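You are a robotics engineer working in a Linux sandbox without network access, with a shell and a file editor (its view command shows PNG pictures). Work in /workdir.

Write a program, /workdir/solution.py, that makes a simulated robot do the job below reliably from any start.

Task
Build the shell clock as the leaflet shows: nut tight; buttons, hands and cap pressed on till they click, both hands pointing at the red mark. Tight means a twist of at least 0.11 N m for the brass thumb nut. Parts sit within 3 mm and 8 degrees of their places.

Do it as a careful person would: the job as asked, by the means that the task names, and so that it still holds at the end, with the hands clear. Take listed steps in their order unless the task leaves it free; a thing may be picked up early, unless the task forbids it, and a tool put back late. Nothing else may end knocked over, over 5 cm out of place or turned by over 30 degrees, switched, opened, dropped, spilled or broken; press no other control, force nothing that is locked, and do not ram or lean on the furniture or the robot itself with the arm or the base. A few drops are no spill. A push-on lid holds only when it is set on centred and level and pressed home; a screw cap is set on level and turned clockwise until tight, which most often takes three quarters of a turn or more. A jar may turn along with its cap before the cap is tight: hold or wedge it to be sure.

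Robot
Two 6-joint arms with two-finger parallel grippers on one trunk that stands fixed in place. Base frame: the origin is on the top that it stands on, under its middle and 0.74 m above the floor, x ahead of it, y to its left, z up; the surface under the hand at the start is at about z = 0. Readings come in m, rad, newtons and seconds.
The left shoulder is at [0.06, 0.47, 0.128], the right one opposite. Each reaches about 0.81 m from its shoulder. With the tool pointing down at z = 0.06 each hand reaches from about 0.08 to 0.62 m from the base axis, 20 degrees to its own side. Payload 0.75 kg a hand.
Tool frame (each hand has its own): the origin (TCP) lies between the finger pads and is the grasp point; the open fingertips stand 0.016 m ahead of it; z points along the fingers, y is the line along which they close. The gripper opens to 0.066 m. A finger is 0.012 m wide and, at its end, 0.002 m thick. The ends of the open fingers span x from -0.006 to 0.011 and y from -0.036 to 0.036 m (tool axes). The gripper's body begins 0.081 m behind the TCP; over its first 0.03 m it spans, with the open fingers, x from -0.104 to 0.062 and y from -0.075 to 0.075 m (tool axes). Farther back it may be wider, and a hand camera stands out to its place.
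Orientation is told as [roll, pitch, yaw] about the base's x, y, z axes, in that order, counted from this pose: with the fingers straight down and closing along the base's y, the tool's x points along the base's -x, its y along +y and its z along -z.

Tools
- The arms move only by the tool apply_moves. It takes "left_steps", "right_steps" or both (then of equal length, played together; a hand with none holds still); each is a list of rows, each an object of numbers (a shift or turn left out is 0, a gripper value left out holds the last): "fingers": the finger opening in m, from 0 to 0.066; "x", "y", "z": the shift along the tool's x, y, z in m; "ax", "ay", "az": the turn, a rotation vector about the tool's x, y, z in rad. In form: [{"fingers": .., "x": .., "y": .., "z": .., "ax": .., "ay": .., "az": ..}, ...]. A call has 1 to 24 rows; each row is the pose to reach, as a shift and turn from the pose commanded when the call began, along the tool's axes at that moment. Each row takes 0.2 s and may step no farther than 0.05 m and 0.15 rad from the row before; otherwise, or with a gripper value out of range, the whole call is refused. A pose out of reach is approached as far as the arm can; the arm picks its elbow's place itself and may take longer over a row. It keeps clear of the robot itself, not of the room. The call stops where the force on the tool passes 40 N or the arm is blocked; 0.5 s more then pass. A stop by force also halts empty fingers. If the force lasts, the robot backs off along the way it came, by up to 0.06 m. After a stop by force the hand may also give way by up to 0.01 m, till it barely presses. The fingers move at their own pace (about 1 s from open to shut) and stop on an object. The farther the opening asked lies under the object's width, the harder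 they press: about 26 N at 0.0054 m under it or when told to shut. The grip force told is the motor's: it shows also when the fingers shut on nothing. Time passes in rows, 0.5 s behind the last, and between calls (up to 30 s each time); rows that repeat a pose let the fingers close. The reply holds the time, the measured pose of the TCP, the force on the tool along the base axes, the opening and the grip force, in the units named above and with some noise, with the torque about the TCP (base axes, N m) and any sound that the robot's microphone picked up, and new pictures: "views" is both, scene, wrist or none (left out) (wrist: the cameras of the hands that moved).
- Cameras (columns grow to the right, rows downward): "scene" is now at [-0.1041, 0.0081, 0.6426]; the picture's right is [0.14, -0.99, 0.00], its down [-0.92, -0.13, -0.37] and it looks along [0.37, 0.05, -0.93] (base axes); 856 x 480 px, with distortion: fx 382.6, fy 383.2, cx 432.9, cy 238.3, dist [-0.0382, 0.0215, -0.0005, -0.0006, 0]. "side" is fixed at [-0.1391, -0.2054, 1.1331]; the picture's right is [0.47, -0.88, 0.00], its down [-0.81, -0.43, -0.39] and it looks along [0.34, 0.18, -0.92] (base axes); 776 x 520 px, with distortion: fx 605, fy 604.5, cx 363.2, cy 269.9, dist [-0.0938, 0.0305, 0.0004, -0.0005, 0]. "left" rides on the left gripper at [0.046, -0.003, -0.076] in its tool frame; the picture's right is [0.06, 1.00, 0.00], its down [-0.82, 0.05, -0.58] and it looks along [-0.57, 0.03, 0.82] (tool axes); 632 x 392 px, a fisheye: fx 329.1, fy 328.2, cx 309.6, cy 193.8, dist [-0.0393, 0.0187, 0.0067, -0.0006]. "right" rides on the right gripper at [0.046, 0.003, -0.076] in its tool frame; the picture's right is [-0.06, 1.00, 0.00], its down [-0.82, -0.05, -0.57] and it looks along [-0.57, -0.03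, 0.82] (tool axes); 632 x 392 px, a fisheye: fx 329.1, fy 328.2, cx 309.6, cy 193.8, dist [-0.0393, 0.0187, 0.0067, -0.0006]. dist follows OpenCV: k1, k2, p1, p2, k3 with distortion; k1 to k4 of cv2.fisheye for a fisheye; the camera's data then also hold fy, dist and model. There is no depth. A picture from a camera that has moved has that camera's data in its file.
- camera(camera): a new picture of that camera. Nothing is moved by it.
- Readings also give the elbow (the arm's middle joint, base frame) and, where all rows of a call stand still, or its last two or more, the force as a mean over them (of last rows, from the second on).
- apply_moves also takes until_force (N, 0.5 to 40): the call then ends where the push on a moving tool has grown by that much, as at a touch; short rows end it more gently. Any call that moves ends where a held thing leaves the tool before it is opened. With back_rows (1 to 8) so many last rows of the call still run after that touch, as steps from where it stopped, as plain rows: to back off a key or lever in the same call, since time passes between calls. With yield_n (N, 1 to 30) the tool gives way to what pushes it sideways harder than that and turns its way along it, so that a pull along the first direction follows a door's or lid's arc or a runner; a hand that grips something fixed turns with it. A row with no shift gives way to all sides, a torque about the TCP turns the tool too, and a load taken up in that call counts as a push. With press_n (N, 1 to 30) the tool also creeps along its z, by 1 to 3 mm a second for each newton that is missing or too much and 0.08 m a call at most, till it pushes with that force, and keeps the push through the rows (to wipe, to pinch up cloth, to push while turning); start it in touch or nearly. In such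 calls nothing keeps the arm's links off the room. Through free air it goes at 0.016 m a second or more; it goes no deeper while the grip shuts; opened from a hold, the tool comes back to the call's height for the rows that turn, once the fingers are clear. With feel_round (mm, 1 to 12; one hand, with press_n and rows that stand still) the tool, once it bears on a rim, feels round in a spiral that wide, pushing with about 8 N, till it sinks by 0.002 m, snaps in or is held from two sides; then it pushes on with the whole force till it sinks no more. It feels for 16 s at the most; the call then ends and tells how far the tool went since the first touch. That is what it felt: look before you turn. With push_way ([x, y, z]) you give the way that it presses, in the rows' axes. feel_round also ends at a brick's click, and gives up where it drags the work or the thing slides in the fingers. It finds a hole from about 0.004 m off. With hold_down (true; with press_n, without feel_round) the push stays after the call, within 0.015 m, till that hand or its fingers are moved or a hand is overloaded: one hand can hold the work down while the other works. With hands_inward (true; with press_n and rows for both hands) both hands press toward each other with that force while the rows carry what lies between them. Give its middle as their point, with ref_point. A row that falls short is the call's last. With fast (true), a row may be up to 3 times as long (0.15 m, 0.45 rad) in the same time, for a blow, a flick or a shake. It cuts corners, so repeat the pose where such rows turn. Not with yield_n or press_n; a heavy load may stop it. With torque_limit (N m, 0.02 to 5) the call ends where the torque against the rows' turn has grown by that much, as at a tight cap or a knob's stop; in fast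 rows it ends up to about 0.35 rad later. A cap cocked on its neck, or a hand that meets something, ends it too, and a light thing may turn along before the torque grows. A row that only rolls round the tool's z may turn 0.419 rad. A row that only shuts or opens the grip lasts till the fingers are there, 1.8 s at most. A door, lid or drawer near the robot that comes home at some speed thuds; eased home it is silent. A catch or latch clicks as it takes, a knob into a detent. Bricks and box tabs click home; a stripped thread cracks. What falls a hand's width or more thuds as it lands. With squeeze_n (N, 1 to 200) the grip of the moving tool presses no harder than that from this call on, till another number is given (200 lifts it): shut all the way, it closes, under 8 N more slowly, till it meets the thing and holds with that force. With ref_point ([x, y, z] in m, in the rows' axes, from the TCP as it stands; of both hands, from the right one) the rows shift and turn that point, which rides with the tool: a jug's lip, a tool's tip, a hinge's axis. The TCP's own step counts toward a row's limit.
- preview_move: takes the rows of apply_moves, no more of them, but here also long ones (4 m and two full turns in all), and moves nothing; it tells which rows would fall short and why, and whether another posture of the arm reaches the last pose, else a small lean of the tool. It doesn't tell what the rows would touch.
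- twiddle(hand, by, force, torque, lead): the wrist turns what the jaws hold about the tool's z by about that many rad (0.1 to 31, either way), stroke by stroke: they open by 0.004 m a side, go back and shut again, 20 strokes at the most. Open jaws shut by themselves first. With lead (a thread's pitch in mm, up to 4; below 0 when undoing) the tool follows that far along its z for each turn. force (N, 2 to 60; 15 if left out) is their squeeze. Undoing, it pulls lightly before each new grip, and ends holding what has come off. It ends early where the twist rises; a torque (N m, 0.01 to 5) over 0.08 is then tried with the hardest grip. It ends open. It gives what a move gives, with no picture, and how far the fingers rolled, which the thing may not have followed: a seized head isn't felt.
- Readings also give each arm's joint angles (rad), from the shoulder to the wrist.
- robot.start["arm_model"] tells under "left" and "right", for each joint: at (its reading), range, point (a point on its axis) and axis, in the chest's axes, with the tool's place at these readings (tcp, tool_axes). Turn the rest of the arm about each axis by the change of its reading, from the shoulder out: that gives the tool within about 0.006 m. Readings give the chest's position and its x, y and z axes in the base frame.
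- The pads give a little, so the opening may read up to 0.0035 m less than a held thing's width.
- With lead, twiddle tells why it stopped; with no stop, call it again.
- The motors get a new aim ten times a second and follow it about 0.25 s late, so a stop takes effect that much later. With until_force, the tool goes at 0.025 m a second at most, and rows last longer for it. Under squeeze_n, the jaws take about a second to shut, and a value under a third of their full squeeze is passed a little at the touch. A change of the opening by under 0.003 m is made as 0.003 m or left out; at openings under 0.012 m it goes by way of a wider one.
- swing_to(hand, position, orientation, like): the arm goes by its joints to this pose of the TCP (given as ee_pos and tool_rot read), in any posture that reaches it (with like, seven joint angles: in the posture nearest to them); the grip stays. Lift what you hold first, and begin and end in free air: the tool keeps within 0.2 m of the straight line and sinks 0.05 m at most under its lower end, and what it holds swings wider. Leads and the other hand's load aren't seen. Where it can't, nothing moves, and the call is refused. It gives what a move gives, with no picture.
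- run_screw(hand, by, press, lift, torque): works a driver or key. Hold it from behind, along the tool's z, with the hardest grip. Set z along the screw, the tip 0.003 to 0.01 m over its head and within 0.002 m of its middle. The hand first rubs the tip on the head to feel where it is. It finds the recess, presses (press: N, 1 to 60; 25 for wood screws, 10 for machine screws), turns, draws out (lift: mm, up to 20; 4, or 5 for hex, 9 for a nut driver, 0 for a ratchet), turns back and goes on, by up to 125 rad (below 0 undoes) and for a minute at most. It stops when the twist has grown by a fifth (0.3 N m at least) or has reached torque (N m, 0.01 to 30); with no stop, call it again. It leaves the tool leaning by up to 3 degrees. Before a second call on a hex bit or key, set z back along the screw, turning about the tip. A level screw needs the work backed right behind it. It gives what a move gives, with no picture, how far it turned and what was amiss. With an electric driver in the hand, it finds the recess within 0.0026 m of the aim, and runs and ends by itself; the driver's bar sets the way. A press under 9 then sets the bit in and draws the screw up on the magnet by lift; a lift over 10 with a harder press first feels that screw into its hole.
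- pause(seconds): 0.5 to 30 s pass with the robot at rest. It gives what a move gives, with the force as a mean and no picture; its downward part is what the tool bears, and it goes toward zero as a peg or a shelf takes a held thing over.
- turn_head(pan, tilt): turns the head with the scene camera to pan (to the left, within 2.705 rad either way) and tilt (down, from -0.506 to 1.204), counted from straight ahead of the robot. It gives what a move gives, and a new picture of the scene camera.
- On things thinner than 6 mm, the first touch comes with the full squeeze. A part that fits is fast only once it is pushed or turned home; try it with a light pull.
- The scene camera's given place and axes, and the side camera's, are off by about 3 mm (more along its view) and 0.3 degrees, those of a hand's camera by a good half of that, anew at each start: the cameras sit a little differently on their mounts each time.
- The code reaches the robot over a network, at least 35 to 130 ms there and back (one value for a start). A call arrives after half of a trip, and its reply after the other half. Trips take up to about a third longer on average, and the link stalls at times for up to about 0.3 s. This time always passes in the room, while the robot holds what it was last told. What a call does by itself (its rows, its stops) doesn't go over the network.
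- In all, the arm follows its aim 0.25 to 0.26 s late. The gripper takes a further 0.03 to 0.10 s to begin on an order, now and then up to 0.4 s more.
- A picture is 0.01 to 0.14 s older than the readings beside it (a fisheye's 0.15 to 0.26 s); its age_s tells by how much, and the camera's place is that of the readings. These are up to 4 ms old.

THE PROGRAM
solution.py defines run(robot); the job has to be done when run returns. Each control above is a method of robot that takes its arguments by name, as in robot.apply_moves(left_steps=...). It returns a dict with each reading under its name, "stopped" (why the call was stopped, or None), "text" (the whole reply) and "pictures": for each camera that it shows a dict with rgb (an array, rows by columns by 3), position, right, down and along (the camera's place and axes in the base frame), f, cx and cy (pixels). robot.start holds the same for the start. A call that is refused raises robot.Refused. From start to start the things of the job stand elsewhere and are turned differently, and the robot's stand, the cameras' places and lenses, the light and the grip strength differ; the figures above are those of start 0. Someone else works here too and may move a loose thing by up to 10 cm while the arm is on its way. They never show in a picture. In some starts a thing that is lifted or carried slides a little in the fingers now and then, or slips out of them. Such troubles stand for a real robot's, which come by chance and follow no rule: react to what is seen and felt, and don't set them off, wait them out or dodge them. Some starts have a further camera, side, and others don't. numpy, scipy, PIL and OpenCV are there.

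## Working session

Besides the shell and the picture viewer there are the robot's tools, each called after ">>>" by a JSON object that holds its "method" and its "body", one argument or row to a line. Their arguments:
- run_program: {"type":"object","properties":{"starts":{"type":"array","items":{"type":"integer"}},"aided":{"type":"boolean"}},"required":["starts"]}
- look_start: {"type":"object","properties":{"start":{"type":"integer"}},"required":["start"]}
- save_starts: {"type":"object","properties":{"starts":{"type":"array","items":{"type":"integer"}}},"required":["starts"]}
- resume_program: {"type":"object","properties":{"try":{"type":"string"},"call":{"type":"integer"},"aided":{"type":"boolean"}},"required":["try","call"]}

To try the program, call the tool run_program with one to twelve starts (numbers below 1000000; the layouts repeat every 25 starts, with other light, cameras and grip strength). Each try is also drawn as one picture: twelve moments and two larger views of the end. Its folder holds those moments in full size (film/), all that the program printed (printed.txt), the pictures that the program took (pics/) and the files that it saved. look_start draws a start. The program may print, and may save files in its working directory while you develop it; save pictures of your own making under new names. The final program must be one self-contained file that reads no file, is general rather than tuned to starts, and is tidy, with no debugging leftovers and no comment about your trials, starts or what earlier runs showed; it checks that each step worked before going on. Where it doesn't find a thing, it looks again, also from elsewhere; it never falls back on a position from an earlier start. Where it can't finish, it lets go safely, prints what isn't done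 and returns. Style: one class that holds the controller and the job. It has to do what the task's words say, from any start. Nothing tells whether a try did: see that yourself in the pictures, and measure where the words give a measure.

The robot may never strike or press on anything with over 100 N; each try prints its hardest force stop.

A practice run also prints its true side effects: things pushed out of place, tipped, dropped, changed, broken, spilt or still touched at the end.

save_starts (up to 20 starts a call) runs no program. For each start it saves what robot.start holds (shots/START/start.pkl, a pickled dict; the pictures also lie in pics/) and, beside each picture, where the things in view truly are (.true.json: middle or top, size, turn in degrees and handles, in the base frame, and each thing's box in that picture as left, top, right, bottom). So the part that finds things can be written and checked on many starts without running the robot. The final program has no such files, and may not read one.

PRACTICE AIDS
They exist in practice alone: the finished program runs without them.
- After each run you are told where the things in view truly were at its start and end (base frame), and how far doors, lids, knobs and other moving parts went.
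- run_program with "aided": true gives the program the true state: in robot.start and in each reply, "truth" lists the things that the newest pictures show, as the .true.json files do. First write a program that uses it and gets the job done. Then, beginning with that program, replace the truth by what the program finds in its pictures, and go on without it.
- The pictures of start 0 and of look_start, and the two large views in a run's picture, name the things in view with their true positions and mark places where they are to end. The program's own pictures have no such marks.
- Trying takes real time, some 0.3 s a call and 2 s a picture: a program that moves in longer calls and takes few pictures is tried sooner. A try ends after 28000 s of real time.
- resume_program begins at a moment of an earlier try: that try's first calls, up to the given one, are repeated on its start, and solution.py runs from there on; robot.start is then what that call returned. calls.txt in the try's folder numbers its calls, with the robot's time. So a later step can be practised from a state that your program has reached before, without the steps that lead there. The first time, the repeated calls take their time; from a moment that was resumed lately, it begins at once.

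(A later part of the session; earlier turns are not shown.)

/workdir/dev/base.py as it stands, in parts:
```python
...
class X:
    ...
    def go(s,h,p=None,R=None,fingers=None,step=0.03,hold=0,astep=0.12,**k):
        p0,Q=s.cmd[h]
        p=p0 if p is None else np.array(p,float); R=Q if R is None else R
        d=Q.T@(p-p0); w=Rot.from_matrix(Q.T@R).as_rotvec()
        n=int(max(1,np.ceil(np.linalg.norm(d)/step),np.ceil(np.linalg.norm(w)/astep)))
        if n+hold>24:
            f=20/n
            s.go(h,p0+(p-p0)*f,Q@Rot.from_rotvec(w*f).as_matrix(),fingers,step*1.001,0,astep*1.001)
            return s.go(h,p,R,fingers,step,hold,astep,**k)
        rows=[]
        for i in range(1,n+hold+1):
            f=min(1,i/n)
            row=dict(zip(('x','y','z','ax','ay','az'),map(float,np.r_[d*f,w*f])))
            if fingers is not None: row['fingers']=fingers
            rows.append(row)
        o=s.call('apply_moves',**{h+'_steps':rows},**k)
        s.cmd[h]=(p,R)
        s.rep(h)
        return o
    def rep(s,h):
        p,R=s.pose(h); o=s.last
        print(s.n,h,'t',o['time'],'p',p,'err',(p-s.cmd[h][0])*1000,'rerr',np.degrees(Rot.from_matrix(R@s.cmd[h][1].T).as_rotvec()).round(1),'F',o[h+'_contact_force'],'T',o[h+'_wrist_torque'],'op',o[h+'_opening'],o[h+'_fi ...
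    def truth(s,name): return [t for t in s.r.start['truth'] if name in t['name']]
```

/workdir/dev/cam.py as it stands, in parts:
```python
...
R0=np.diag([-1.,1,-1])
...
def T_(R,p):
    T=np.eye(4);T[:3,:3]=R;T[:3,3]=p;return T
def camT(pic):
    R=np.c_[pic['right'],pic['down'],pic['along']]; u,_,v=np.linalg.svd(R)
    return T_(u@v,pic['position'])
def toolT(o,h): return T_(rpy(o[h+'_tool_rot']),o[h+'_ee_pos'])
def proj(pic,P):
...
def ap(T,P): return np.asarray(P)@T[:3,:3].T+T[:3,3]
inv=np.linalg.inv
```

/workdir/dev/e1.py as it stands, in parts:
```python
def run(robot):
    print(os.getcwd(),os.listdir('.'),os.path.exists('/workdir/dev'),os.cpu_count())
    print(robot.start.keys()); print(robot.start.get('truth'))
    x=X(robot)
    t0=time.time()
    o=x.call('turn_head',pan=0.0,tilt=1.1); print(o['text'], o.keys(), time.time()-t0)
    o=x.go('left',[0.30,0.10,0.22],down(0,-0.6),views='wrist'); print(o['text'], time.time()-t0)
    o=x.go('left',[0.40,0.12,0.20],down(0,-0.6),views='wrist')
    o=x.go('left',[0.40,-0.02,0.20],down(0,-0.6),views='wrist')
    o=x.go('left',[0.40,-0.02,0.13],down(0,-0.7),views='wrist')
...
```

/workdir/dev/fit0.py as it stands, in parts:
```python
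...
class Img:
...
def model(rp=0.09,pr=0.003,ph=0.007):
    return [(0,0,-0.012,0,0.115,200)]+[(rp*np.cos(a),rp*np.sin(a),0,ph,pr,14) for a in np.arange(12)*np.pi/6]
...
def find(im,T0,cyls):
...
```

View /workdir/view/a.png

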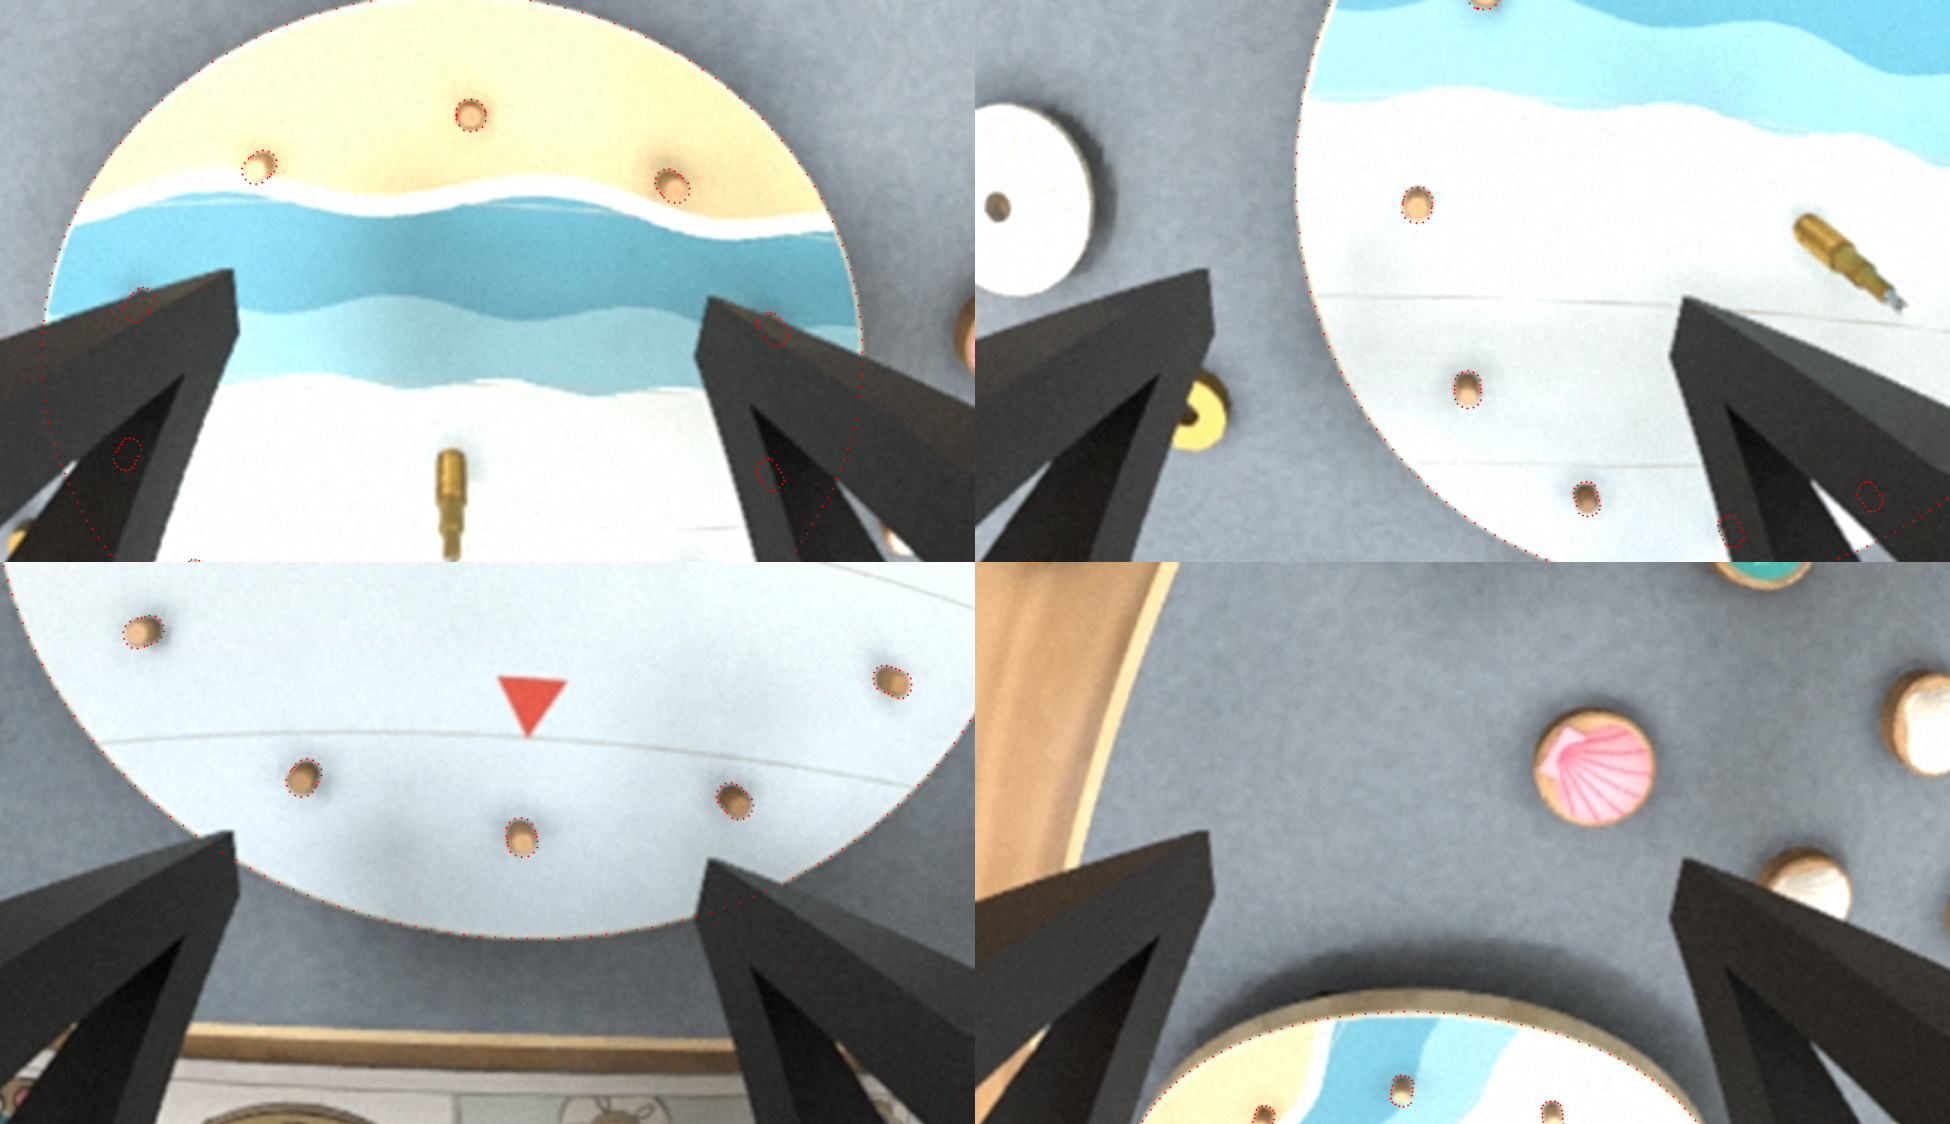

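```bash
cd /workdir; cat > dev/kin.py <<'E'
from cam import *
class Kin:
    def __init__(s,st,h):
        m=st['arm_model'][h]; s.idx=[0,1,3,4,5,6]
        s.at=np.array(m['at'])[s.idx]; s.pt=np.array(m['point'])[s.idx]+st['chest position']; s.ax=np.array(m['axis'])[s.idx]
        s.ax/=np.linalg.norm(s.ax,axis=1)[:,None]
        R=np.array(m['tool_axes']).T; u,_,v=np.linalg.svd(R)
        s.T0=T_(u@v,np.array(m['tcp'])+st['chest position'])
    def fk(s,q):
        T=np.eye(4); A=[];P=[]
        for a,p,d in zip(s.ax,s.pt,q-s.at):
            A.append(T[:3,:3]@a);P.append(ap(T,p))
            R=Rot.from_rotvec(a*d).as_matrix(); T=T@T_(R,p-R@p)
        T=T@s.T0; A=np.array(A)
        return T,np.vstack([np.cross(A,T[:3,3]-np.array(P)).T,A.T])
    def ik(s,G,q):
        q=np.array(q,float)
        for i in range(30):
            T,J=s.fk(q); e=np.r_[G[:3,3]-T[:3,3],Rot.from_matrix(G[:3,:3]@T[:3,:3].T).as_rotvec()]
            if np.abs(e).max()<1e-7:break
            q+=np.linalg.solve(J.T@J+1e-6*np.eye(6),J.T@e)
        return q
def rowT(r): return T_(Rot.from_rotvec([r.get(k,0) for k in ('ax','ay','az')]).as_matrix(),[r.get(k,0) for k in 'xyz'])
E
cat > dev/t2.py <<'E'
import sys; sys.path.insert(0,'dev')
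from kin import *
st,log=pickle.load(open(f'runs/005_start2/log.pkl','rb'))
h='left';K=Kin(st,h); C=toolT(st,h)
print(K.pt,K.ax)
for i,(n,k,o) in enumerate(log[:64]):
    if h+'_steps' not in k: continue
    C=C@rowT(k[h+'_steps'][-1]); q=np.array(o[h+'_joint angles'])[K.idx]
    qm=K.ik(toolT(o,h),q); qc=K.ik(C,q)
    print(i,'qc',(qc*1000).round(0),'qc-qm',((qc-qm)*1000).round(0),'chk',np.abs(qm-q).max().round(4),o[h+'_contact_force'])
E
python3 dev/t2.py
```

```text
[[0.0601 0.4699 0.08  ]
 [0.0601 0.4699 0.128 ]
 [0.0073 0.4883 0.4287]
 [0.1921 0.4238 0.4701]
 [0.2844 0.3915 0.4908]
 [0.2828 0.3921 0.3861]] [[ 0.      0.     -1.    ]
 [ 0.33    0.944   0.    ]
 [ 0.33    0.944   0.    ]
 [-0.9236  0.3229 -0.2068]
 [ 0.33    0.944   0.0001]
 [ 0.0158 -0.0057  0.9999]]
1 qc [1101.  455.  886.    1. 1801. 1101.] qc-qm [ -0.  -1. -18.   6.  -1.   8.] chk 0.0017 [-3.7, 7.6, -4.2]
2 qc [1101.  425. 1203.    1. 1514. 1100.] qc-qm [ -0. -36.  25.   7. -19.   4.] chk 0.0022 [4.0, -7.9, 0.1]
3 qc [1240.  349. 1458.    1. 1336. 1239.] qc-qm [  5. -34.  20.   9. -16.  10.] chk 0.002 [2.9, -7.8, -0.4]
4 qc [ 959.  221. 1648.   -0. 1274.  -42.] qc-qm [ -6. -24.  10.  11.  -2. -12.] chk 0.0014 [3.7, -6.2, -0.8]
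5 qc [1142.  897.  502.    1. 1742. 1141.] qc-qm [  2. -14.  10.  12. -10.   9.] chk 0.0071 [-5.1, 11.1, -2.7]
6 qc [ 917.  687.  892.    1. 1563.  917.] qc-qm [ -1. -24.   8.  11.  -5. -10.] chk 0.0044 [7.6, -10.2, 0.5]
7 qc [1065.  472. 1227.   -0. 1443. -136.] qc-qm [  3. -33.  17.  11. -11.  -7.] chk 0.0008 [4.5, -7.7, -0.4]
8 qc [1065.  471. 1229.    1. 1441. 1864.] qc-qm [  3. -28.   7.  11.  -0.   5.] chk 0.0022 [4.3, -7.9, 0.0]
9 qc [1006. -164. 2089.   -0. 1218. -195.] qc-qm [-12. -16.  13.  11.  -5. -18.] chk 0.0015 [2.0, -4.4, 0.1]
10 qc [ 718.  240. 1585.   -1. 1317. -853.] qc-qm [ -4.  -0.  -8.   8.  -4. -12.] chk 0.0015 [-4.1, 3.9, -1.0]
11 qc [1397.  120. 1752.    1. 1270. 1096.] qc-qm [ -0.  -2. -12.  14.   0.   4.] chk 0.0017 [-1.0, 5.3, -1.7]
12 qc [1219.   51. 1897. -296.  884.  771.] qc-qm [ -2. -20.   3.   7.  -5. -14.] chk 0.0015 [2.2, -4.9, 0.7]
13 qc [1120.  421. 1310.    1. 1411. 1119.] qc-qm [ -5.  -0. -13.  16.   2.  10.] chk 0.0029 [-2.8, 5.5, -0.9]
14 qc [1116.  424. 1305.    1. 1413. 1115.] qc-qm [ -6.  -2. -11.  14.  -0.   4.] chk 0.0021 [-3.7, 5.8, -2.0]
15 qc [1113.  427. 1300.    1. 1415. 1112.] qc-qm [ -6.  -3. -12.  13.  -0.   1.] chk 0.0015 [-2.2, 6.4, -1.1]
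16 qc [1109.  430. 1295.    1. 1417. 1108.] qc-qm [ -6.  -2. -12.  14.   2.  -4.] chk 0.0014 [-3.1, 7.1, -1.9]
17 qc [1105.  434. 1290.    1. 1419. 1104.] qc-qm [ -6.  -3. -10.  14.   1.  -3.] chk 0.0026 [-4.0, 5.5, -2.0]
18 qc [1101.  437. 1285.    1. 1421. 1100.] qc-qm [-6. -4. -9. 14.  0. -3.] chk 0.0014 [-3.3, 6.5, -2.0]
19 qc [1105.  434. 1290.    1. 1419. 1104.] qc-qm [-2. -7. -3. 14. -2.  1.] chk 0.0014 [-0.8, 2.3, -1.5]
20 qc [1109.  430. 1295.    1. 1417. 1108.] qc-qm [  2. -11.   3.  14.  -3.   5.] chk 0.0011 [0.9, 0.2, 0.5]
21 qc [1113.  427. 1300.    1. 1415. 1112.] qc-qm [  4. -13.   6.  13.  -2.   7.] chk 0.0023 [0.3, -1.5, -0.3]
22 qc [1116.  424. 1305.    1. 1413. 1115.] qc-qm [  4. -18.  13.  13.  -5.   8.] chk 0.0011 [2.2, -3.9, 1.6]
23 qc [1120.  421. 1310.    1. 1411. 1119.] qc-qm [  4. -21.  13.  13.  -6.   9.] chk 0.0022 [2.7, -5.3, 0.6]
24 qc [1124.  418. 1315.    1. 1409. 1123.] qc-qm [  4. -23.  14.  13.  -6.   9.] chk 0.0018 [3.6, -6.2, 1.8]
25 qc [1128.  415. 1320.    1. 1407. 1127.] qc-qm [  5. -26.  11.  13.  -5.  10.] chk 0.0021 [4.5, -7.2, 0.1]
26 qc [1132.  412. 1325.    1. 1405. 1131.] qc-qm [  6. -28.   9.  13.  -3.  11.] chk 0.0023 [4.0, -7.8, 0.3]
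27 qc [1128.  415. 1320.    1. 1407. 1127.] qc-qm [  1. -25.   4.  13.  -2.   4.] chk 0.0012 [2.4, -5.4, -0.7]
28 qc [1124.  418. 1315.    1. 1409. 1123.] qc-qm [ -3. -21.  -1.  12.  -3.   0.] chk 0.002 [-1.1, 1.1, -0.8]
29 qc [1120.  421. 1310.    1. 1411. 1119.] qc-qm [ -6. -18.  -6.  12.  -2.  -3.] chk 0.0019 [0.3, -0.5, -2.2]
31 qc [1118.  414. 1321.    1. 1407. 1117.] qc-qm [ -6. -24.   5.  13.  -3.  -3.] chk 0.0015 [1.0, -6.3, -0.7]
32 qc [1117.  408. 1331.    1. 1403. 1116.] qc-qm [ -6. -29.  13.  12.  -4.  -3.] chk 0.0021 [3.4, -6.6, 0.5]
33 qc [1115.  402. 1341.    1. 1400. 1114.] qc-qm [ -7. -27.   9.  13.  -3.  -4.] chk 0.0034 [3.5, -8.1, 1.2]
34 qc [1113.  395. 1351.    1. 1396. 1112.] qc-qm [ -6. -27.   7.  13.  -2.  -3.] chk 0.0036 [3.8, -7.0, 0.2]
35 qc [1111.  389. 1361.    1. 1392. 1110.] qc-qm [ -5. -26.   7.  14.  -4.  -2.] chk 0.0024 [3.1, -7.5, 0.6]
36 qc [1113.  395. 1351.    1. 1396. 1112.] qc-qm [ -3. -20.  -2.  14.  -0.  -0.] chk 0.0021 [0.9, -2.4, -1.0]
37 qc [1115.  402. 1341.    1. 1400. 1114.] qc-qm [ -1. -14.  -9.  13.  -2.   2.] chk 0.0011 [-2.0, 3.7, -1.7]
38 qc [1117.  408. 1331.    1. 1403. 1116.] qc-qm [  2.  -7. -14.  12.   0.   4.] chk 0.0028 [-1.2, 5.0, -2.2]
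39 qc [1118.  414. 1321.    1. 1407. 1117.] qc-qm [  3.  -1. -16.  13.   2.   5.] chk 0.0019 [-3.1, 6.4, -0.6]
40 qc [1120.  421. 1310.    1. 1411. 1119.] qc-qm [  5.  -1. -12.  12.  -0.   8.] chk 0.0013 [-2.6, 7.0, -1.2]
41 qc [1122.  427. 1300.    1. 1415. 1121.] qc-qm [  4.  -1. -13.  13.  -0.   9.] chk 0.0012 [-3.0, 7.7, -1.7]
42 qc [1124.  434. 1289.    1. 1419. 1123.] qc-qm [  4.  -2. -10.  13.  -2.   9.] chk 0.0016 [-2.8, 6.3, -1.6]
43 qc [1126.  440. 1279.    1. 1423. 1125.] qc-qm [ 5. -3. -8. 13. -2. 10.] chk 0.0013 [-2.5, 7.6, -1.2]
44 qc [1124.  434. 1289.    1. 1419. 1123.] qc-qm [  4. -11.   3.  12.  -5.   9.] chk 0.001 [-0.9, 0.6, 0.0]
45 qc [1122.  427. 1300.    1. 1415. 1121.] qc-qm [  1. -16.   9.  13.  -2.   6.] chk 0.0018 [1.7, -4.7, 1.2]
46 qc [1120.  421. 1310.    1. 1411. 1119.] qc-qm [ -1. -23.   9.  12.  -4.   2.] chk 0.0015 [3.0, -5.2, 0.6]
48 qc [1120.  419. 1303.    1. 1420. 1119.] qc-qm [ -0. -24.   1.  12.   0.   2.] chk 0.0023 [1.8, -1.8, -1.2]
49 qc [1120.  418. 1295.    1. 1429. 1119.] qc-qm [ -1. -25.  -8.  13.   0.  -0.] chk 0.0032 [1.1, -0.5, -2.5]
50 qc [1120.  416. 1288.    1. 1438. 1119.] qc-qm [ -1. -28.  -8.  13.  -1.  -0.] chk 0.0009 [-0.6, 1.3, -2.9]
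51 qc [1120.  415. 1280.    1. 1448. 1119.] qc-qm [ -1. -28.  -7.  13.  -2.  -1.] chk 0.0011 [-0.7, 0.6, -2.9]
52 qc [1120.  413. 1272.    1. 1457. 1119.] qc-qm [ -1. -29.  -8.  12.  -3.  -0.] chk 0.0015 [-0.2, -0.2, -3.1]
53 qc [1120.  415. 1280.    1. 1448. 1119.] qc-qm [ -1. -26.  -3.  12.  -4.  -0.] chk 0.0019 [-0.2, -0.7, -1.9]
54 qc [1120.  416. 1288.    1. 1438. 1119.] qc-qm [ -1. -25.   6.  13.  -4.  -1.] chk 0.0013 [3.1, -5.7, 0.3]
55 qc [1120.  418. 1295.    1. 1429. 1119.] qc-qm [ -1. -24.  10.  13.  -6.  -1.] chk 0.0011 [2.3, -5.8, 1.0]
56 qc [1120.  419. 1303.    1. 1420. 1119.] qc-qm [ -0. -20.   9.  11.  -5.   0.] chk 0.0026 [2.2, -6.1, 0.8]
57 qc [1120.  421. 1310.    1. 1411. 1119.] qc-qm [ -1. -20.  11.  13.  -5.  -1.] chk 0.0012 [2.1, -5.1, -0.2]
58 qc [1120.  423. 1318.    1. 1402. 1119.] qc-qm [ -1. -18.  10.  12.  -5.  -1.] chk 0.0013 [2.0, -4.7, 1.0]
59 qc [1120.  424. 1325.    1. 1393. 1119.] qc-qm [ -0. -14.   8.  13.  -4.  -1.] chk 0.0024 [2.4, -3.8, 1.8]
60 qc [1120.  426. 1332.    1. 1384. 1119.] qc-qm [ -1. -12.   9.  13.  -2.  -1.] chk 0.0035 [1.6, -3.5, 1.2]
61 qc [1120.  424. 1325.    1. 1393. 1119.] qc-qm [ -1. -16.   5.  12.  -1.  -1.] chk 0.0015 [0.4, -1.0, -0.2]
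62 qc [1120.  423. 1318.    1. 1402. 1119.] qc-qm [ -1. -17.  -5.  12.   0.  -1.] chk 0.0031 [0.1, 0.7, -1.3]
63 qc [1120.  421. 1310.    1. 1411. 1119.] qc-qm [ -1. -19.  -7.  13.  -1.  -3.] chk 0.0017 [-0.8, 2.9, -2.7]
```

```bash
cd /workdir; cat > dev/h2.py <<'E'
import sys; sys.path.insert(0,'/workdir/dev')
from kin import *
from fit0 import Img,find,model,refine
import time
def down(yaw=0,pitch=0,roll=0): return Rot.from_euler('z',yaw).as_matrix()@Rot.from_euler('y',pitch).as_matrix()@Rot.from_euler('x',roll).as_matrix()@R0
BAND=np.array([5.5,12,11,13,3,7])/1000
class Y:
    def __init__(s,robot,st0=None):
        s.r=robot; s.last=dict(robot.start); s.n=0; s.log=[]; s.f=open('log.txt','w')
        st0=st0 or robot.start
        s.K={h:Kin(st0,h) for h in ('left','right')}
        s.pos={h:np.zeros(6) for h in s.K}
        s.E={h:np.eye(4) for h in s.K}
    def pr(s,*a): print(*a,file=s.f,flush=True)
    def T(s,h): return toolT(s.last,h)
    def q(s,h): return s.K[h].ik(s.T(h),np.array(s.last[h+'_joint angles'])[s.K[h].idx])
    def call(s,name,**k):
        o=getattr(s.r,name)(**k); s.n+=1
        s.last={**s.last,**o}; s.o=o
        s.log.append((name,k,dict(o)))
        ex=[l for l in o['text'].split('\n') if l.split(':')[0] not in KEYS and 'joints allow' not in l and l!='taken']
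        if ex: s.pr('   TEXT',ex)
        return o
    def save(s): pickle.dump((s.r.start,s.log),open('log.pkl','wb'))
    def rep(s,h,tag=''):
        o=s.last;T=s.T(h)
        s.pr(s.n,tag,h,'t',o['time'],'p',T[:3,3],'rot',o[h+'_tool_rot'],'F',o[h+'_contact_force'],'T',o[h+'_wrist_torque'],'op',o[h+'_opening'],o[h+'_finger_force'],'stop',s.o.get('stopped'))
    def go(s,h,p,R=None,fingers=None,step=0.04,hold=2,astep=0.14,**k):
        K=s.K[h]; T=s.T(h); R=T[:3,:3] if R is None else R
        G=T_(R,p); q=s.q(h); qg=q
        w=Rot.from_matrix(R@T[:3,:3].T).as_rotvec()
        for f in np.linspace(0,1,6)[1:]: qg=K.ik(T_(Rot.from_rotvec(w*f).as_matrix()@T[:3,:3],T[:3,3]+(G[:3,3]-T[:3,3])*f),qg)
        dq=qg-q; pos=np.where(np.abs(dq)>np.array([.5,.5,.7,2,1.5,3])/1000,np.sign(dq)*BAND,s.pos[h]*0.7)
        C0=K.fk(q+s.pos[h])[0]; C1=K.fk(qg+pos)[0]; D=inv(C0)@C1
        d=D[:3,3]; w=Rot.from_matrix(D[:3,:3]).as_rotvec()
        n=int(max(1,np.ceil(np.linalg.norm(d)/step),np.ceil(np.linalg.norm(w)/astep)))
        rows=[]
        for i in range(1,min(24,n+hold)+1):
            row=dict(zip(('x','y','z','ax','ay','az'),map(float,np.r_[d,w]*min(1,i/n))))
            if fingers is not None: row['fingers']=fingers
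            rows.append(row)
        o=s.call('apply_moves',**{h+'_steps':rows},**k)
        q2=s.q(h); raw=qg+pos-q2; s.pos[h]=np.clip(raw,-BAND,BAND)
        s.pr(s.n,'go',h,'err',((s.T(h)[:3,3]-G[:3,3])*1000).round(1),'dq',(dq*1000).round(0),'res',((qg-q2)*1000).round(1),'F',o[h+'_contact_force'],o['stopped'])
        return o
    def goto(s,h,p,R=None,n=3,tol=0.0006,**k):
        R=s.T(h)[:3,:3] if R is None else R
        for i in range(n):
            s.go(h,p,R,**k)
            if np.linalg.norm(s.T(h)[:3,3]-p)<tol: break
    def pic(s,h): return s.call('camera',camera=h)['pictures'][h]
    def rows(s,h,rows,tag='',**k):
        o=s.call('apply_moves',**{h+'_steps':rows},**k); s.rep(h,tag); return o
    def truth(s,name,o=None): return [t for t in (o or s.r.start)['truth'] if name in t['name']]
KEYS={'time','chest position','chest axes','head pan, tilt'}|{h+k for h in ('left_','right_') for k in ('ee_pos','tool_rot','contact_force','wrist_torque','opening','finger_force','joint angles','elbow')}
E
cat > solution.py <<'E'
import sys; sys.path.insert(0,'/workdir/dev')
from h2 import *
def run(robot):
    y=Y(robot)
    try: job(y)
    finally: y.save()
def job(y):
    c=np.array([0.296,0.044,0.041]); F=T_(np.eye(3),c); M=model(0.089,0.0029,0.0065)
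    o=y.call('preview_move',left_steps=[{'x':-0.05},{'x':-0.5}]); y.pr(o)
    def look(h):
        p=y.pic(h); C=camT(p); T,sc,_=find(Img(p),inv(C)@F,M); To=y.T(h); Tt=F@inv(T)@inv(C)@To
        y.pr('look',round(sc,2),'dp',((Tt[:3,3]-To[:3,3])*1000).round(1),'dr',np.degrees(Rot.from_matrix(Tt[:3,:3]@To[:3,:3].T).as_rotvec()).round(2))
        return Tt
    for h,sg in (('right',-1),('left',1)):
        y.goto(h,[0.24,0.02,0.115] if h=='left' else [0.24,-0.1,0.16],down(0))
        if h=='right': y.goto(h,[0.24,0.02,0.115],down(0))
        for op in (0.066,0.05,0.033,0.016,0.0):
            y.rows(h,[{'fingers':op}]*3); look(h)
        y.rows(h,[{'fingers':0.05}])
        if h=='right': y.go(h,[0.25,-0.35,0.2])
    h='left'; Tt=look(h); dp=Tt[:3,3]-y.T(h)[:3,3]
    b=np.array([0.256,0.224,0.012])
    y.goto(h,b+[0,0,0.08]-dp,down(0)); y.pic(h)
    y.goto(h,b+[0,0,0.035]-dp,down(0)); y.pic(h)
    y.goto(h,b+[0,0,0.022]-dp,down(0)); y.pic(h)
    y.rows(h,[{}]*6,'press3',press_n=3)
    y.rows(h,[{}]*3,'still'); y.pic(h)
    y.rows(h,[{'fingers':0}],'shut'); y.pic(h)
    y.go(h,b+[0,0,0.11]); y.pic(h); y.pr(y.truth('scallop',y.o))
    g=c+[0,0.089,0]
    y.goto(h,g+[0,0,0.07]-dp,down(0)); Tt=look(h); y.pr(y.truth('scallop',y.o)); dp=Tt[:3,3]-y.T(h)[:3,3]
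    y.goto(h,g+[0,0,0.028]-dp,down(0)); Tt=look(h); y.pr(y.truth('scallop',y.o))
    t=min(y.truth('scallop',y.o),key=lambda t:np.linalg.norm(np.array(t['centre'])-g))
    y.goto(h,y.T(h)[:3,3]+np.r_[(g-t['centre'])[:2],0]); look(h); y.pr(y.truth('scallop',y.o))
    y.rows(h,[{}]*10,'press',press_n=20,feel_round=4); y.pic(h); y.pr(y.truth('scallop',y.o),y.truth('face',y.o))
    y.rows(h,[{}]*3,'still')
    y.rows(h,[{'fingers':0.045}],'open')
    y.go(h,y.T(h)[:3,3]+[0,0,0.05]); y.pic(h); y.pr(y.truth('scallop',y.o),y.truth('face',y.o))
E
```

```text
(no output)
```

>>> {"method": "run_program", "body": {
  "starts": [2],
  "aided": true
}}

```text
start 2: the program ran to its end; ended at 88 s after 71 calls; force stops 0; side effects: none; picture: runs/006_start2/film.png
truly, at the start (base frame, m): clock face middle [0.296, 0.044, 0.049], turned -90.0 degrees; cork washer middle [0.196, -0.156, 0.022], turned 90.0 degrees; drilled sand dollar middle [0.296, -0.156, 0.024], turned 90.0 degrees; starfish button middle [0.242, 0.401, 0.019], turned -126.0 degrees; scallop button middle [0.414, 0.37, 0.02], turned 141.0 degrees; scallop button middle [0.256, 0.224, 0.02], turned -90.0 degrees; scallop button middle [0.406, 0.261, 0.02], turned 172.0 degrees; cockle button middle [0.336, 0.224, 0.021], turned -90.0 degrees; cockle button middle [0.183, 0.33, 0.021], turned 163.0 degrees; cockle button middle [0.336, 0.294, 0.021], turned -90.0 degrees; cockle button middle [0.411, 0.294, 0.021], turned -90.0 degrees; sea glass button middle [0.082, 0.226, 0.009], turned -148.0 degrees; sea glass button middle [0.341, 0.41, 0.021], turned 45.0 degrees; sea glass button middle [0.258, 0.304, 0.021], turned 50.0 degrees; sea glass button middle [0.184, 0.404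, 0.021], turned 92.0 degrees; brass thumb nut middle [0.365, -0.113, 0.016], turned -58.0 degrees
truly, at the end (base frame, m): clock face middle [0.294, 0.046, 0.049], turned -88.0 degrees; cork washer middle [0.196, -0.156, 0.022], turned 90.0 degrees; drilled sand dollar middle [0.296, -0.156, 0.024], turned 90.0 degrees; starfish button middle [0.242, 0.401, 0.019], turned -126.0 degrees; scallop button middle [0.414, 0.37, 0.02], turned 141.0 degrees; scallop button middle [0.291, 0.135, 0.05], turned -89.0 degrees; scallop button middle [0.406, 0.261, 0.02], turned 172.0 degrees; cockle button middle [0.336, 0.224, 0.021], turned -90.0 degrees; cockle button middle [0.183, 0.33, 0.021], turned 163.0 degrees; cockle button middle [0.336, 0.294, 0.021], turned -90.0 degrees; cockle button middle [0.411, 0.294, 0.021], turned -90.0 degrees; sea glass button middle [0.082, 0.226, 0.009], turned -148.0 degrees; sea glass button middle [0.341, 0.41, 0.021], turned 45.0 degrees; sea glass button middle [0.258, 0.304, 0.021], turned 50.0 degrees; sea glass button middle [0.184, 0.404, 0.021], turned 92.0 degrees; brass thumb nut middle [0.365, -0.113, 0.016], turned -58.0 degrees
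```

```bash
cd /workdir; d=$(ls -d runs/* | tail -1); echo $d; sed -e "s/'size': [^]]*\], //g; s/'foot_top_z'/z/g; s/'name': //g;s/'centre': //g" $d/log.txt | cut -c1-420
```

```text
runs/006_start2
   TEXT ['left hand would fall short: row 2 (row 2: joint 5 at its end (1 is at the shoulder); short by 0.245 m and 0.0 rad; no clear posture reaches the last pose from here)']
{'stopped': None, 'text': 'left hand would fall short: row 2 (row 2: joint 5 at its end (1 is at the shoulder); short by 0.245 m and 0.0 rad; no clear posture reaches the last pose from here)', 'left hand would fall short': 'row 2 (row 2: joint 5 at its end (1 is at the shoulder); short by 0.245 m and 0.0 rad; no clear posture reaches the last pose from here)', 'truth': [{'clock face', [0.296, 0.044, 0.049], 'yaw': -
   TEXT ['left_mean force: [-0.96, -0.18, -0.44]', 'right_mean force: [-2.34, -4.81, -1.66]']
2 go right err [ 1.  -1.5 -7.2] dq [1117.  256. -183.    1.  -95. 1124.] res [ -4.   -9.4 -11.4  16.2   8.5  -5. ] F [-2.6, -5.7, -2.3] None
   TEXT ['left_mean force: [-0.93, -0.22, -1.0]', 'right_mean force: [-0.76, -0.07, -2.43]']
3 go right err [ 0.4  0.7 -1.5] dq [ -4.  -9. -11.  16.   8.  -5.] res [-1.3 -7.7  5.6  3.1 -4.2 -1.9] F [0.9, 1.2, -1.5] None
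   TEXT ['left_mean force: [-1.01, -0.29, -1.07]', 'right_mean force: [2.65, 6.54, 1.06]']
4 go right err [0.7 0.4 0.2] dq [-1. -8.  6.  3. -4. -2.] res [ 0.7 -0.3  1.1  0.9  1.9  0.5] F [2.0, 6.6, 1.1] None
   TEXT ['left_mean force: [-0.88, -0.43, -0.78]', 'right_mean force: [-2.45, -7.86, -1.36]']
5 go right err [-0.4  2.8 -1.4] dq [ 101.  427. -522.    1.   98.  101.] res [ -3.  -19.8  29.9   1.2 -19.3  -3.1] F [-2.5, -9.3, -1.6] None
   TEXT ['left_mean force: [-0.93, -0.23, -0.6]', 'right_mean force: [3.05, 9.44, 0.78]']
6 go right err [ 0.6  1.6 -7. ] dq [ -3. -20.  30.   1. -19.  -3.] res [ -2.3 -14.7   2.3   6.2   7.2  -2.9] F [4.9, 10.2, 0.5] None
   TEXT ['left_mean force: [-0.81, -0.16, -0.36]', 'right_mean force: [2.64, 9.28, 0.53]']
7 go right err [ 1.3 -0.6  0.2] dq [ -2. -15.   2.   6.   7.  -3.] res [ 1.6  3.4 -5.3  3.1  5.1 -0.7] F [3.7, 11.0, 1.7] None
   TEXT ['left_mean force: [-1.01, -0.24, -0.63]', 'right_mean force: [3.29, 9.83, 0.96]']
8  right t 11.3 p [0.2413 0.0192 0.1153] rot [0.002, -0.004, -0.002] F [3.1, 9.8, 0.6] T [-0.09, -0.04, -0.05] op 0.0661 0.1 stop None
look 0.85 dp [ 1.7 -4.3 -1. ] dr [-1.84 -0.22 -0.45]
   TEXT ['left_mean force: [-0.66, 0.08, -0.56]', 'right_mean force: [1.38, 4.44, -0.34]']
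10  right t 13.4 p [0.2403 0.0186 0.1157] rot [0.0, 0.004, -0.003] F [1.0, 3.0, -0.6] T [-0.02, 0.04, -0.06] op 0.0502 0.0 stop None
look 0.88 dp [ 1.6 -4.  -0.8] dr [-1.89 -0.24 -0.44]
   TEXT ['left_mean force: [-0.69, -0.08, -0.3]', 'right_mean force: [0.58, 2.99, -1.04]']
12  right t 15.2 p [0.2408 0.0188 0.116 ] rot [0.002, 0.004, -0.003] F [1.2, 5.6, 0.5] T [-0.05, 0.02, -0.12] op 0.0331 0.0 stop None
look 0.86 dp [ 1.6 -4.1 -0.9] dr [-1.89 -0.2  -0.47]
   TEXT ['left_mean force: [-0.51, -0.32, -0.27]', 'right_mean force: [2.01, 6.14, 0.26]']
14  right t 17.0 p [0.241  0.019  0.1162] rot [0.004, 0.002, -0.003] F [2.0, 5.6, 0.4] T [-0.11, 0.01, -0.06] op 0.016 0.0 stop None
look 0.88 dp [ 1.7 -4.1 -0.9] dr [-1.83 -0.2  -0.48]
   TEXT ['left_mean force: [-0.58, -0.22, -0.27]', 'right_mean force: [-0.25, 0.19, -1.67]']
16  right t 18.9 p [0.2407 0.0173 0.1166] rot [-0.004, 0.004, -0.005] F [-0.8, -1.4, -1.8] T [0.03, 0.01, -0.02] op 0.0 25.2 stop None
look 0.87 dp [ 1.7 -4.2 -0.6] dr [-1.91 -0.2  -0.45]
   TEXT ['left_mean force: [-0.47, -0.16, -0.36]', 'right_mean force: [-0.05, 0.84, -1.25]']
18  right t 20.7 p [0.2408 0.0174 0.1169] rot [-0.004, 0.004, -0.005] F [0.3, 1.2, -1.5] T [-0.02, -0.03, -0.07] op 0.0502 0.0 stop None
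   TEXT ['left_mean force: [-0.65, -0.1, -0.44]', 'right_mean force: [2.41, 2.13, 1.84]']
19 go right err [ 0.9 -2.5 -3.1] dq [ -650. -1052.  1062.    -4.    -9.  -650.] res [ 14.8  24.5 -28.8  -3.6  38.4  17.3] F [3.1, 2.9, 1.3] None
   TEXT ['left_mean force: [-2.26, 6.42, -1.5]', 'right_mean force: [2.44, 2.38, 1.53]']
20 go left err [ 3.   1.9 -8.7] dq [ 857.  851. -462.   -3. -407.  856.] res [ -1.1 -12.7  -8.7  20.4   9.   -3.1] F [-2.6, 8.1, -0.3] None
   TEXT ['left_mean force: [-1.09, 1.75, -3.06]', 'right_mean force: [2.17, 2.3, 1.3]']
21 go left err [ 0.7  0.4 -5.4] dq [ -1. -13.  -9.  20.   9.  -3.] res [  1.7 -12.7   2.6  -0.2  -2.9   1.8] F [-1.4, 1.2, -2.7] None
   TEXT ['left_mean force: [3.93, -7.79, 0.32]', 'right_mean force: [2.37, 2.18, 0.84]']
22 go left err [ 0.5  0.1 -3. ] dq [  2. -13.   3.  -0.  -3.   2.] res [ 0.2 -4.1 -3.4  2.1  5.1  2.8] F [4.1, -8.6, -0.1] None
   TEXT ['left_mean force: [3.49, -7.97, 0.27]', 'right_mean force: [2.1, 2.28, 1.23]']
23  left t 30.7 p [0.2404 0.0202 0.112 ] rot [0.003, -0.001, -0.003] F [4.1, -7.2, 0.0] T [0.03, 0.06, -0.01] op 0.0661 0.0 stop None
look 0.88 dp [-0.7  0.2  0.8] dr [-0.56  0.94 -0.32]
   TEXT ['left_mean force: [2.53, -6.57, -0.43]', 'right_mean force: [1.84, 2.03, 0.67]']
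25  left t 32.5 p [0.2403 0.0203 0.1122] rot [0.003, -0.001, -0.003] F [3.1, -6.0, 0.1] T [0.01, -0.01, 0.07] op 0.0502 0.1 stop None
look 0.87 dp [-0.6  0.2  0.8] dr [-0.54  0.98 -0.3 ]
   TEXT ['left_mean force: [3.04, -7.11, 0.11]', 'right_mean force: [1.76, 2.06, 0.71]']
27  left t 34.3 p [0.2402 0.0202 0.1123] rot [0.002, -0.003, -0.003] F [2.6, -6.9, 0.7] T [0.05, 0.0, -0.01] op 0.0331 0.1 stop None
look 0.88 dp [-0.8 -0.2  0.6] dr [-0.52  0.97 -0.33]
   TEXT ['left_mean force: [0.99, -2.11, -0.83]', 'right_mean force: [1.74, 1.86, 0.77]']
29  left t 36.1 p [0.2394 0.022  0.1127] rot [0.01, 0.0, -0.005] F [0.1, 0.0, -1.3] T [-0.08, 0.03, -0.07] op 0.016 0.0 stop None
look 0.9 dp [-0.6  0.   0.9] dr [-0.55  0.99 -0.32]
   TEXT ['left_mean force: [1.14, -1.72, -0.97]', 'right_mean force: [1.43, 1.48, 0.59]']
31  left t 37.9 p [0.2394 0.0219 0.113 ] rot [0.012, -0.006, -0.004] F [0.7, -2.3, -0.5] T [0.0, 0.07, -0.06] op 0.0 25.4 stop None
look 0.82 dp [-0.6 -0.1  0.7] dr [-0.49  1.   -0.35]
   TEXT ['left_mean force: [1.92, -4.14, -0.81]', 'right_mean force: [1.36, 1.51, 0.4]']
33  left t 39.6 p [0.2399 0.0204 0.1131] rot [0.002, -0.007, -0.003] F [1.6, -6.8, -0.7] T [0.09, -0.01, -0.04] op 0.0502 0.1 stop None
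look 0.86 dp [-0.8  0.   0.8] dr [-0.51  0.94 -0.29]
   TEXT ['left_mean force: [2.97, -4.16, -0.13]', 'right_mean force: [0.79, 1.01, -0.73]']
35 go left err [ 3.4 -2.9  2.2] dq [-297. -506.  801.    7. -294. -296.] res [  9.   -5.5  14.6 -11.1  -1.7  12.1] F [2.4, -4.7, -0.4] None
   TEXT ['left_mean force: [3.69, -3.49, -0.16]', 'right_mean force: [1.26, 0.85, -0.44]']
36 go left err [3.1 3.1 0.9] dq [  9.  -5.  15. -11.  -2.  12.] res [ 7.7  6.9 -5.  11.2  4.8  6.5] F [4.1, -3.9, -0.6] None
   TEXT ['left_mean force: [-2.19, 4.06, -0.95]', 'right_mean force: [0.9, 0.91, -0.43]']
37 go left err [-3.2 -1.4  0.1] dq [ 8.  7. -5. 11.  5.  7.] res [-7.6  0.6 -0.4 -5.3 -3.9 -8.1] F [-2.3, 4.2, 0.1] None
   TEXT ['left_mean force: [-0.29, -1.01, 2.15]', 'right_mean force: [0.87, 1.04, -0.44]']
39 go left err [-0.8  1.5  0.5] dq [  -8.   84.   73.   -5. -161.   -8.] res [-3.1  3.7 -2.9  8.4 -4.4  0.9] F [-0.5, -2.2, 1.4] None
   TEXT ['left_mean force: [-3.03, 2.78, 0.2]', 'right_mean force: [0.89, 1.27, -0.51]']
40 go left err [-1.3 -0.9 -0.3] dq [-3.  4. -3.  8. -4.  1.] res [  2.2   1.1  -2.9 -13.8   4.4   3.4] F [-2.3, 1.7, 0.2] None
   TEXT ['left_mean force: [-2.02, 3.03, -0.09]', 'right_mean force: [0.71, 1.09, -0.39]']
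41 go left err [1.4 0.6 0.2] dq [  2.   1.  -3. -14.   4.   3.] res [ 0.6  0.8 -0.4  8.4  2.4 -0.4] F [-2.0, 3.6, -0.9] None
   TEXT ['left_mean force: [0.98, -0.27, 2.11]', 'right_mean force: [0.72, 0.96, -0.21]']
43 go left err [-2.   0.1 -1.4] dq [  1.  29.  17.   8. -43.  -0.] res [-1.4  0.4 -6.6 -6.5  6.2 -2.3] F [1.7, -0.3, 1.9] None
   TEXT ['left_mean force: [-2.51, 2.54, -0.03]', 'right_mean force: [0.72, 0.87, -0.4]']
44 go left err [1.8 1.2 0.5] dq [-1.  0. -7. -6.  6. -2.] res [ 0.8 -0.1  2.1 12.7 -3.1 -3.2] F [-1.2, 1.8, 0.1] None
   TEXT ['left_mean force: [1.73, -1.55, 0.8]', 'right_mean force: [0.88, 0.66, -0.05]']
45 go left err [-2.3  0.  -1. ] dq [ 1. -0.  2. 13. -3. -3.] res [-3.1 -0.1 -4.3 -5.1  1.3  0.1] F [2.1, -2.1, 1.2] None
   TEXT ['left_mean force: [0.91, -0.6, 2.71]', 'right_mean force: [0.75, 0.77, -0.2]']
47 press3 left t 54.6 p [0.2543 0.2237 0.0281] rot [-0.007, 0.0, 0.0] F [0.6, -0.2, 7.0] T [0.23, 0.01, 0.02] op 0.0502 0.3 stop None
   TEXT ['left_mean force: [0.73, 0.86, 8.8]', 'right_mean force: [0.68, 0.74, -0.2]']
48 still left t 55.8 p [0.2543 0.2237 0.0281] rot [-0.007, 0.0, 0.0] F [1.1, 1.2, 8.8] T [0.32, 0.02, 0.05] op 0.0502 0.6 stop None
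   TEXT ['left_mean force: [0.41, 1.89, 8.81]', 'right_mean force: [0.4, 0.75, -0.59]']
50 shut left t 57.2 p [0.2542 0.2247 0.0278] rot [-0.003, 0.002, 0.0] F [0.5, 1.5, 9.0] T [0.23, 0.04, 0.03] op 0.0304 32.2 stop None
   TEXT ['left_mean force: [-0.52, -0.43, -3.09]', 'right_mean force: [0.46, 0.65, -0.19]']
52 go left err [-0.7 -0.8 -0.3] dq [  -3. -164. -166.   -1.  330.   -1.] res [-0.3 -4.2  3.6 -5.2 -4.6  1.6] F [-1.3, -0.5, -2.5] None
[{'scallop button', [0.414, 0.37, 0.02], 'yaw': 141.0, 'tilt': 0, z: [0.012, 0.028]}, {'scallop button', [0.258, 0.223, 0.114], 'yaw': -90.0, 'tilt': 1, z: [0.106, 0.123]}, {'scallop button', [0.406, 0.261, 0.02], 'yaw': 172.0, 'tilt': 0, z: [0.012, 0.028]}]
   TEXT ['left_mean force: [-2.81, 4.55, -1.25]', 'right_mean force: [0.68, 0.82, -0.01]']
54 go left err [ 2.3  0.5 -2.7] dq [  62.  311. -361.   -9.   46.   66.] res [  0.8 -10.7   6.    9.9  -3.3   2.6] F [-3.2, 5.5, -1.1] None
   TEXT ['left_mean force: [4.03, -5.25, -0.07]', 'right_mean force: [0.78, 0.85, -0.27]']
55 go left err [-1.7 -1.3 -3.6] dq [  1. -11.   6.  10.  -3.   3.] res [-1.6 -8.7 -0.2 -7.5  1.5 -3.2] F [4.1, -6.5, -0.1] None
   TEXT ['left_mean force: [2.88, -5.07, -0.58]', 'right_mean force: [0.57, 0.56, -0.25]']
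56 go left err [2.  1.6 0.5] dq [-2. -9. -0. -7.  2. -3.] res [ 2.5  1.5 -0.5  8.5 -0.2  3.7] F [2.9, -4.0, -1.4] None
look 0.71 dp [-0.5 -0.4  0.9] dr [-0.53  1.   -0.23]
[{'scallop button', [0.414, 0.37, 0.02], 'yaw': 141.0, 'tilt': 0, z: [0.012, 0.028]}, {'scallop button', [0.302, 0.134, 0.103], 'yaw': -90.0, 'tilt': 1, z: [0.095, 0.112]}, {'scallop button', [0.406, 0.261, 0.02], 'yaw': 172.0, 'tilt': 0, z: [0.012, 0.028]}]
   TEXT ['left_mean force: [0.8, -0.37, 2.17]', 'right_mean force: [0.56, 0.7, -0.18]']
58 go left err [-2.7 -0.3 -0.8] dq [   2.   52.   76.    9. -127.    3.] res [ -1.1   3.6  -8.5 -10.9   6.7  -1.3] F [1.4, 0.1, 1.5] None
   TEXT ['left_mean force: [-3.22, 4.09, -0.34]', 'right_mean force: [0.69, 0.46, -0.33]']
59 go left err [ 0.9  2.6 -1. ] dq [ -1.   4.  -9. -11.   7.  -1.] res [ 0.1  1.2 -5.6 12.1  1.1 -3.3] F [-3.6, 4.1, -0.1] None
   TEXT ['left_mean force: [-3.6, 4.49, -0.59]', 'right_mean force: [0.48, 0.33, -0.08]']
60 go left err [-0.8 -1.9  0.2] dq [ 0.  1. -6. 12.  1. -3.] res [  0.4  -2.1   3.8 -10.8   0.    0.1] F [-4.4, 5.5, -0.8] None
look 0.73 dp [-0.2 -0.4  0. ] dr [-0.34  0.61 -0.24]
[{'scallop button', [0.414, 0.37, 0.02], 'yaw': 141.0, 'tilt': 0, z: [0.012, 0.028]}, {'scallop button', [0.299, 0.131, 0.061], 'yaw': -90.0, 'tilt': 1, z: [0.053, 0.069]}, {'scallop button', [0.406, 0.261, 0.02], 'yaw': 172.0, 'tilt': 0, z: [0.012, 0.028]}]
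   TEXT ['left_mean force: [4.34, -4.58, -0.83]', 'right_mean force: [0.52, 0.65, -0.24]']
62 go left err [-0.4 -0.3 -0.8] dq [  3. -10.  15.   0.  -5.   3.] res [ -2.6  -1.5  -0.7   3.1   1.8 -12.9] F [3.8, -5.4, -1.2] None
   TEXT ['left_mean force: [-0.71, 0.26, -2.76]', 'right_mean force: [0.45, 0.57, -0.35]']
63 go left err [-0.4 -3.   3.2] dq [ -3.  -1.  -1.   3.   2. -13.] res [  0.4   1.4   9.6 -12.3  -5.3  -3.4] F [-0.6, 1.1, -2.6] None
   TEXT ['left_mean force: [-0.07, -1.21, 1.8]', 'right_mean force: [0.43, 0.54, -0.09]']
64 go left err [ 2.4 -0.4 -1.4] dq [  0.   1.  10. -12.  -5.  -3.] res [ 0.6 -6.1  4.2  8.3  3.5  7. ] F [0.4, -1.6, 2.6] None
look 0.74 dp [ 0.1 -0.6  0.7] dr [-0.57  1.04 -0.23]
[{'scallop button', [0.414, 0.37, 0.02], 'yaw': 141.0, 'tilt': 0, z: [0.012, 0.028]}, {'scallop button', [0.298, 0.133, 0.06], 'yaw': -90.0, 'tilt': 1, z: [0.051, 0.068]}, {'scallop button', [0.406, 0.261, 0.02], 'yaw': 172.0, 'tilt': 0, z: [0.012, 0.028]}]
   TEXT ['left_mean force: [-0.62, 0.94, 9.97]', 'right_mean force: [0.29, 0.48, -0.13]', 'the left tool went since the first touch: [-0.0076, 0.0015, -0.0067]', 'heard: snap', 'stopped in row 10 (left hand): it sank and bears again, or is held from two sides; the commanded pose is now the measured one']
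66 press left t 83.8 p [0.2874 0.135  0.0571] rot [0.009, -0.011, 0.0] F [1.2, -3.9, 3.9] T [0.36, 0.09, -0.08] op 0.03 31.9 stop stopped in row 10 (left hand): it sank and bears again, or is held from two sides; the commanded pose is now the measured one
[{'scallop button', [0.414, 0.37, 0.02], 'yaw': 141.0, 'tilt': 0, z: [0.012, 0.028]}, {'scallop button', [0.291, 0.135, 0.05], 'yaw': -89.0, 'tilt': 0, z: [0.042, 0.058]}, {'scallop button', [0.406, 0.261, 0.02], 'yaw': 172.0, 'tilt': 0, z: [0.012, 0.028]}] [{'clock face', [0.294, 0.046, 0.049], 'yaw': -88.0, 'tilt': 0, z: [0.012, 0.087]}]
   TEXT ['left_mean force: [1.7, -3.34, 4.21]', 'right_mean force: [0.53, 0.59, -0.17]']
68 still left t 85.2 p [0.2874 0.135  0.0572] rot [0.009, -0.011, 0.0] F [1.5, -3.4, 4.7] T [0.33, 0.05, -0.04] op 0.03 32.0 stop None
   TEXT ['left_mean force: [-0.31, -0.28, -0.54]', 'right_mean force: [0.35, 0.31, -0.37]']
69 open left t 86.7 p [0.2871 0.1352 0.0573] rot [0.009, -0.009, 0.0] F [-1.0, 0.1, 0.6] T [-0.05, -0.03, 0.01] op 0.0448 0.1 stop None
   TEXT ['left_mean force: [-0.01, -0.08, -2.92]', 'right_mean force: [0.41, 0.06, -0.22]']
70 go left err [ 0.6 -1.9  6.2] dq [  0. -67. -84.   1. 151.  -2.] res [-0.8 17.3 -3.  -1.1 12.5 -2.2] F [0.5, -1.5, -2.7] None
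[{'scallop button', [0.414, 0.37, 0.02], 'yaw': 141.0, 'tilt': 0, z: [0.012, 0.028]}, {'scallop button', [0.291, 0.135, 0.05], 'yaw': -89.0, 'tilt': 0, z: [0.042, 0.058]}, {'scallop button', [0.406, 0.261, 0.02], 'yaw': 172.0, 'tilt': 0, z: [0.012, 0.028]}] [{'clock face', [0.294, 0.046, 0.049], 'yaw': -88.0, 'tilt': 0, z: [0.012, 0.087]}]
```

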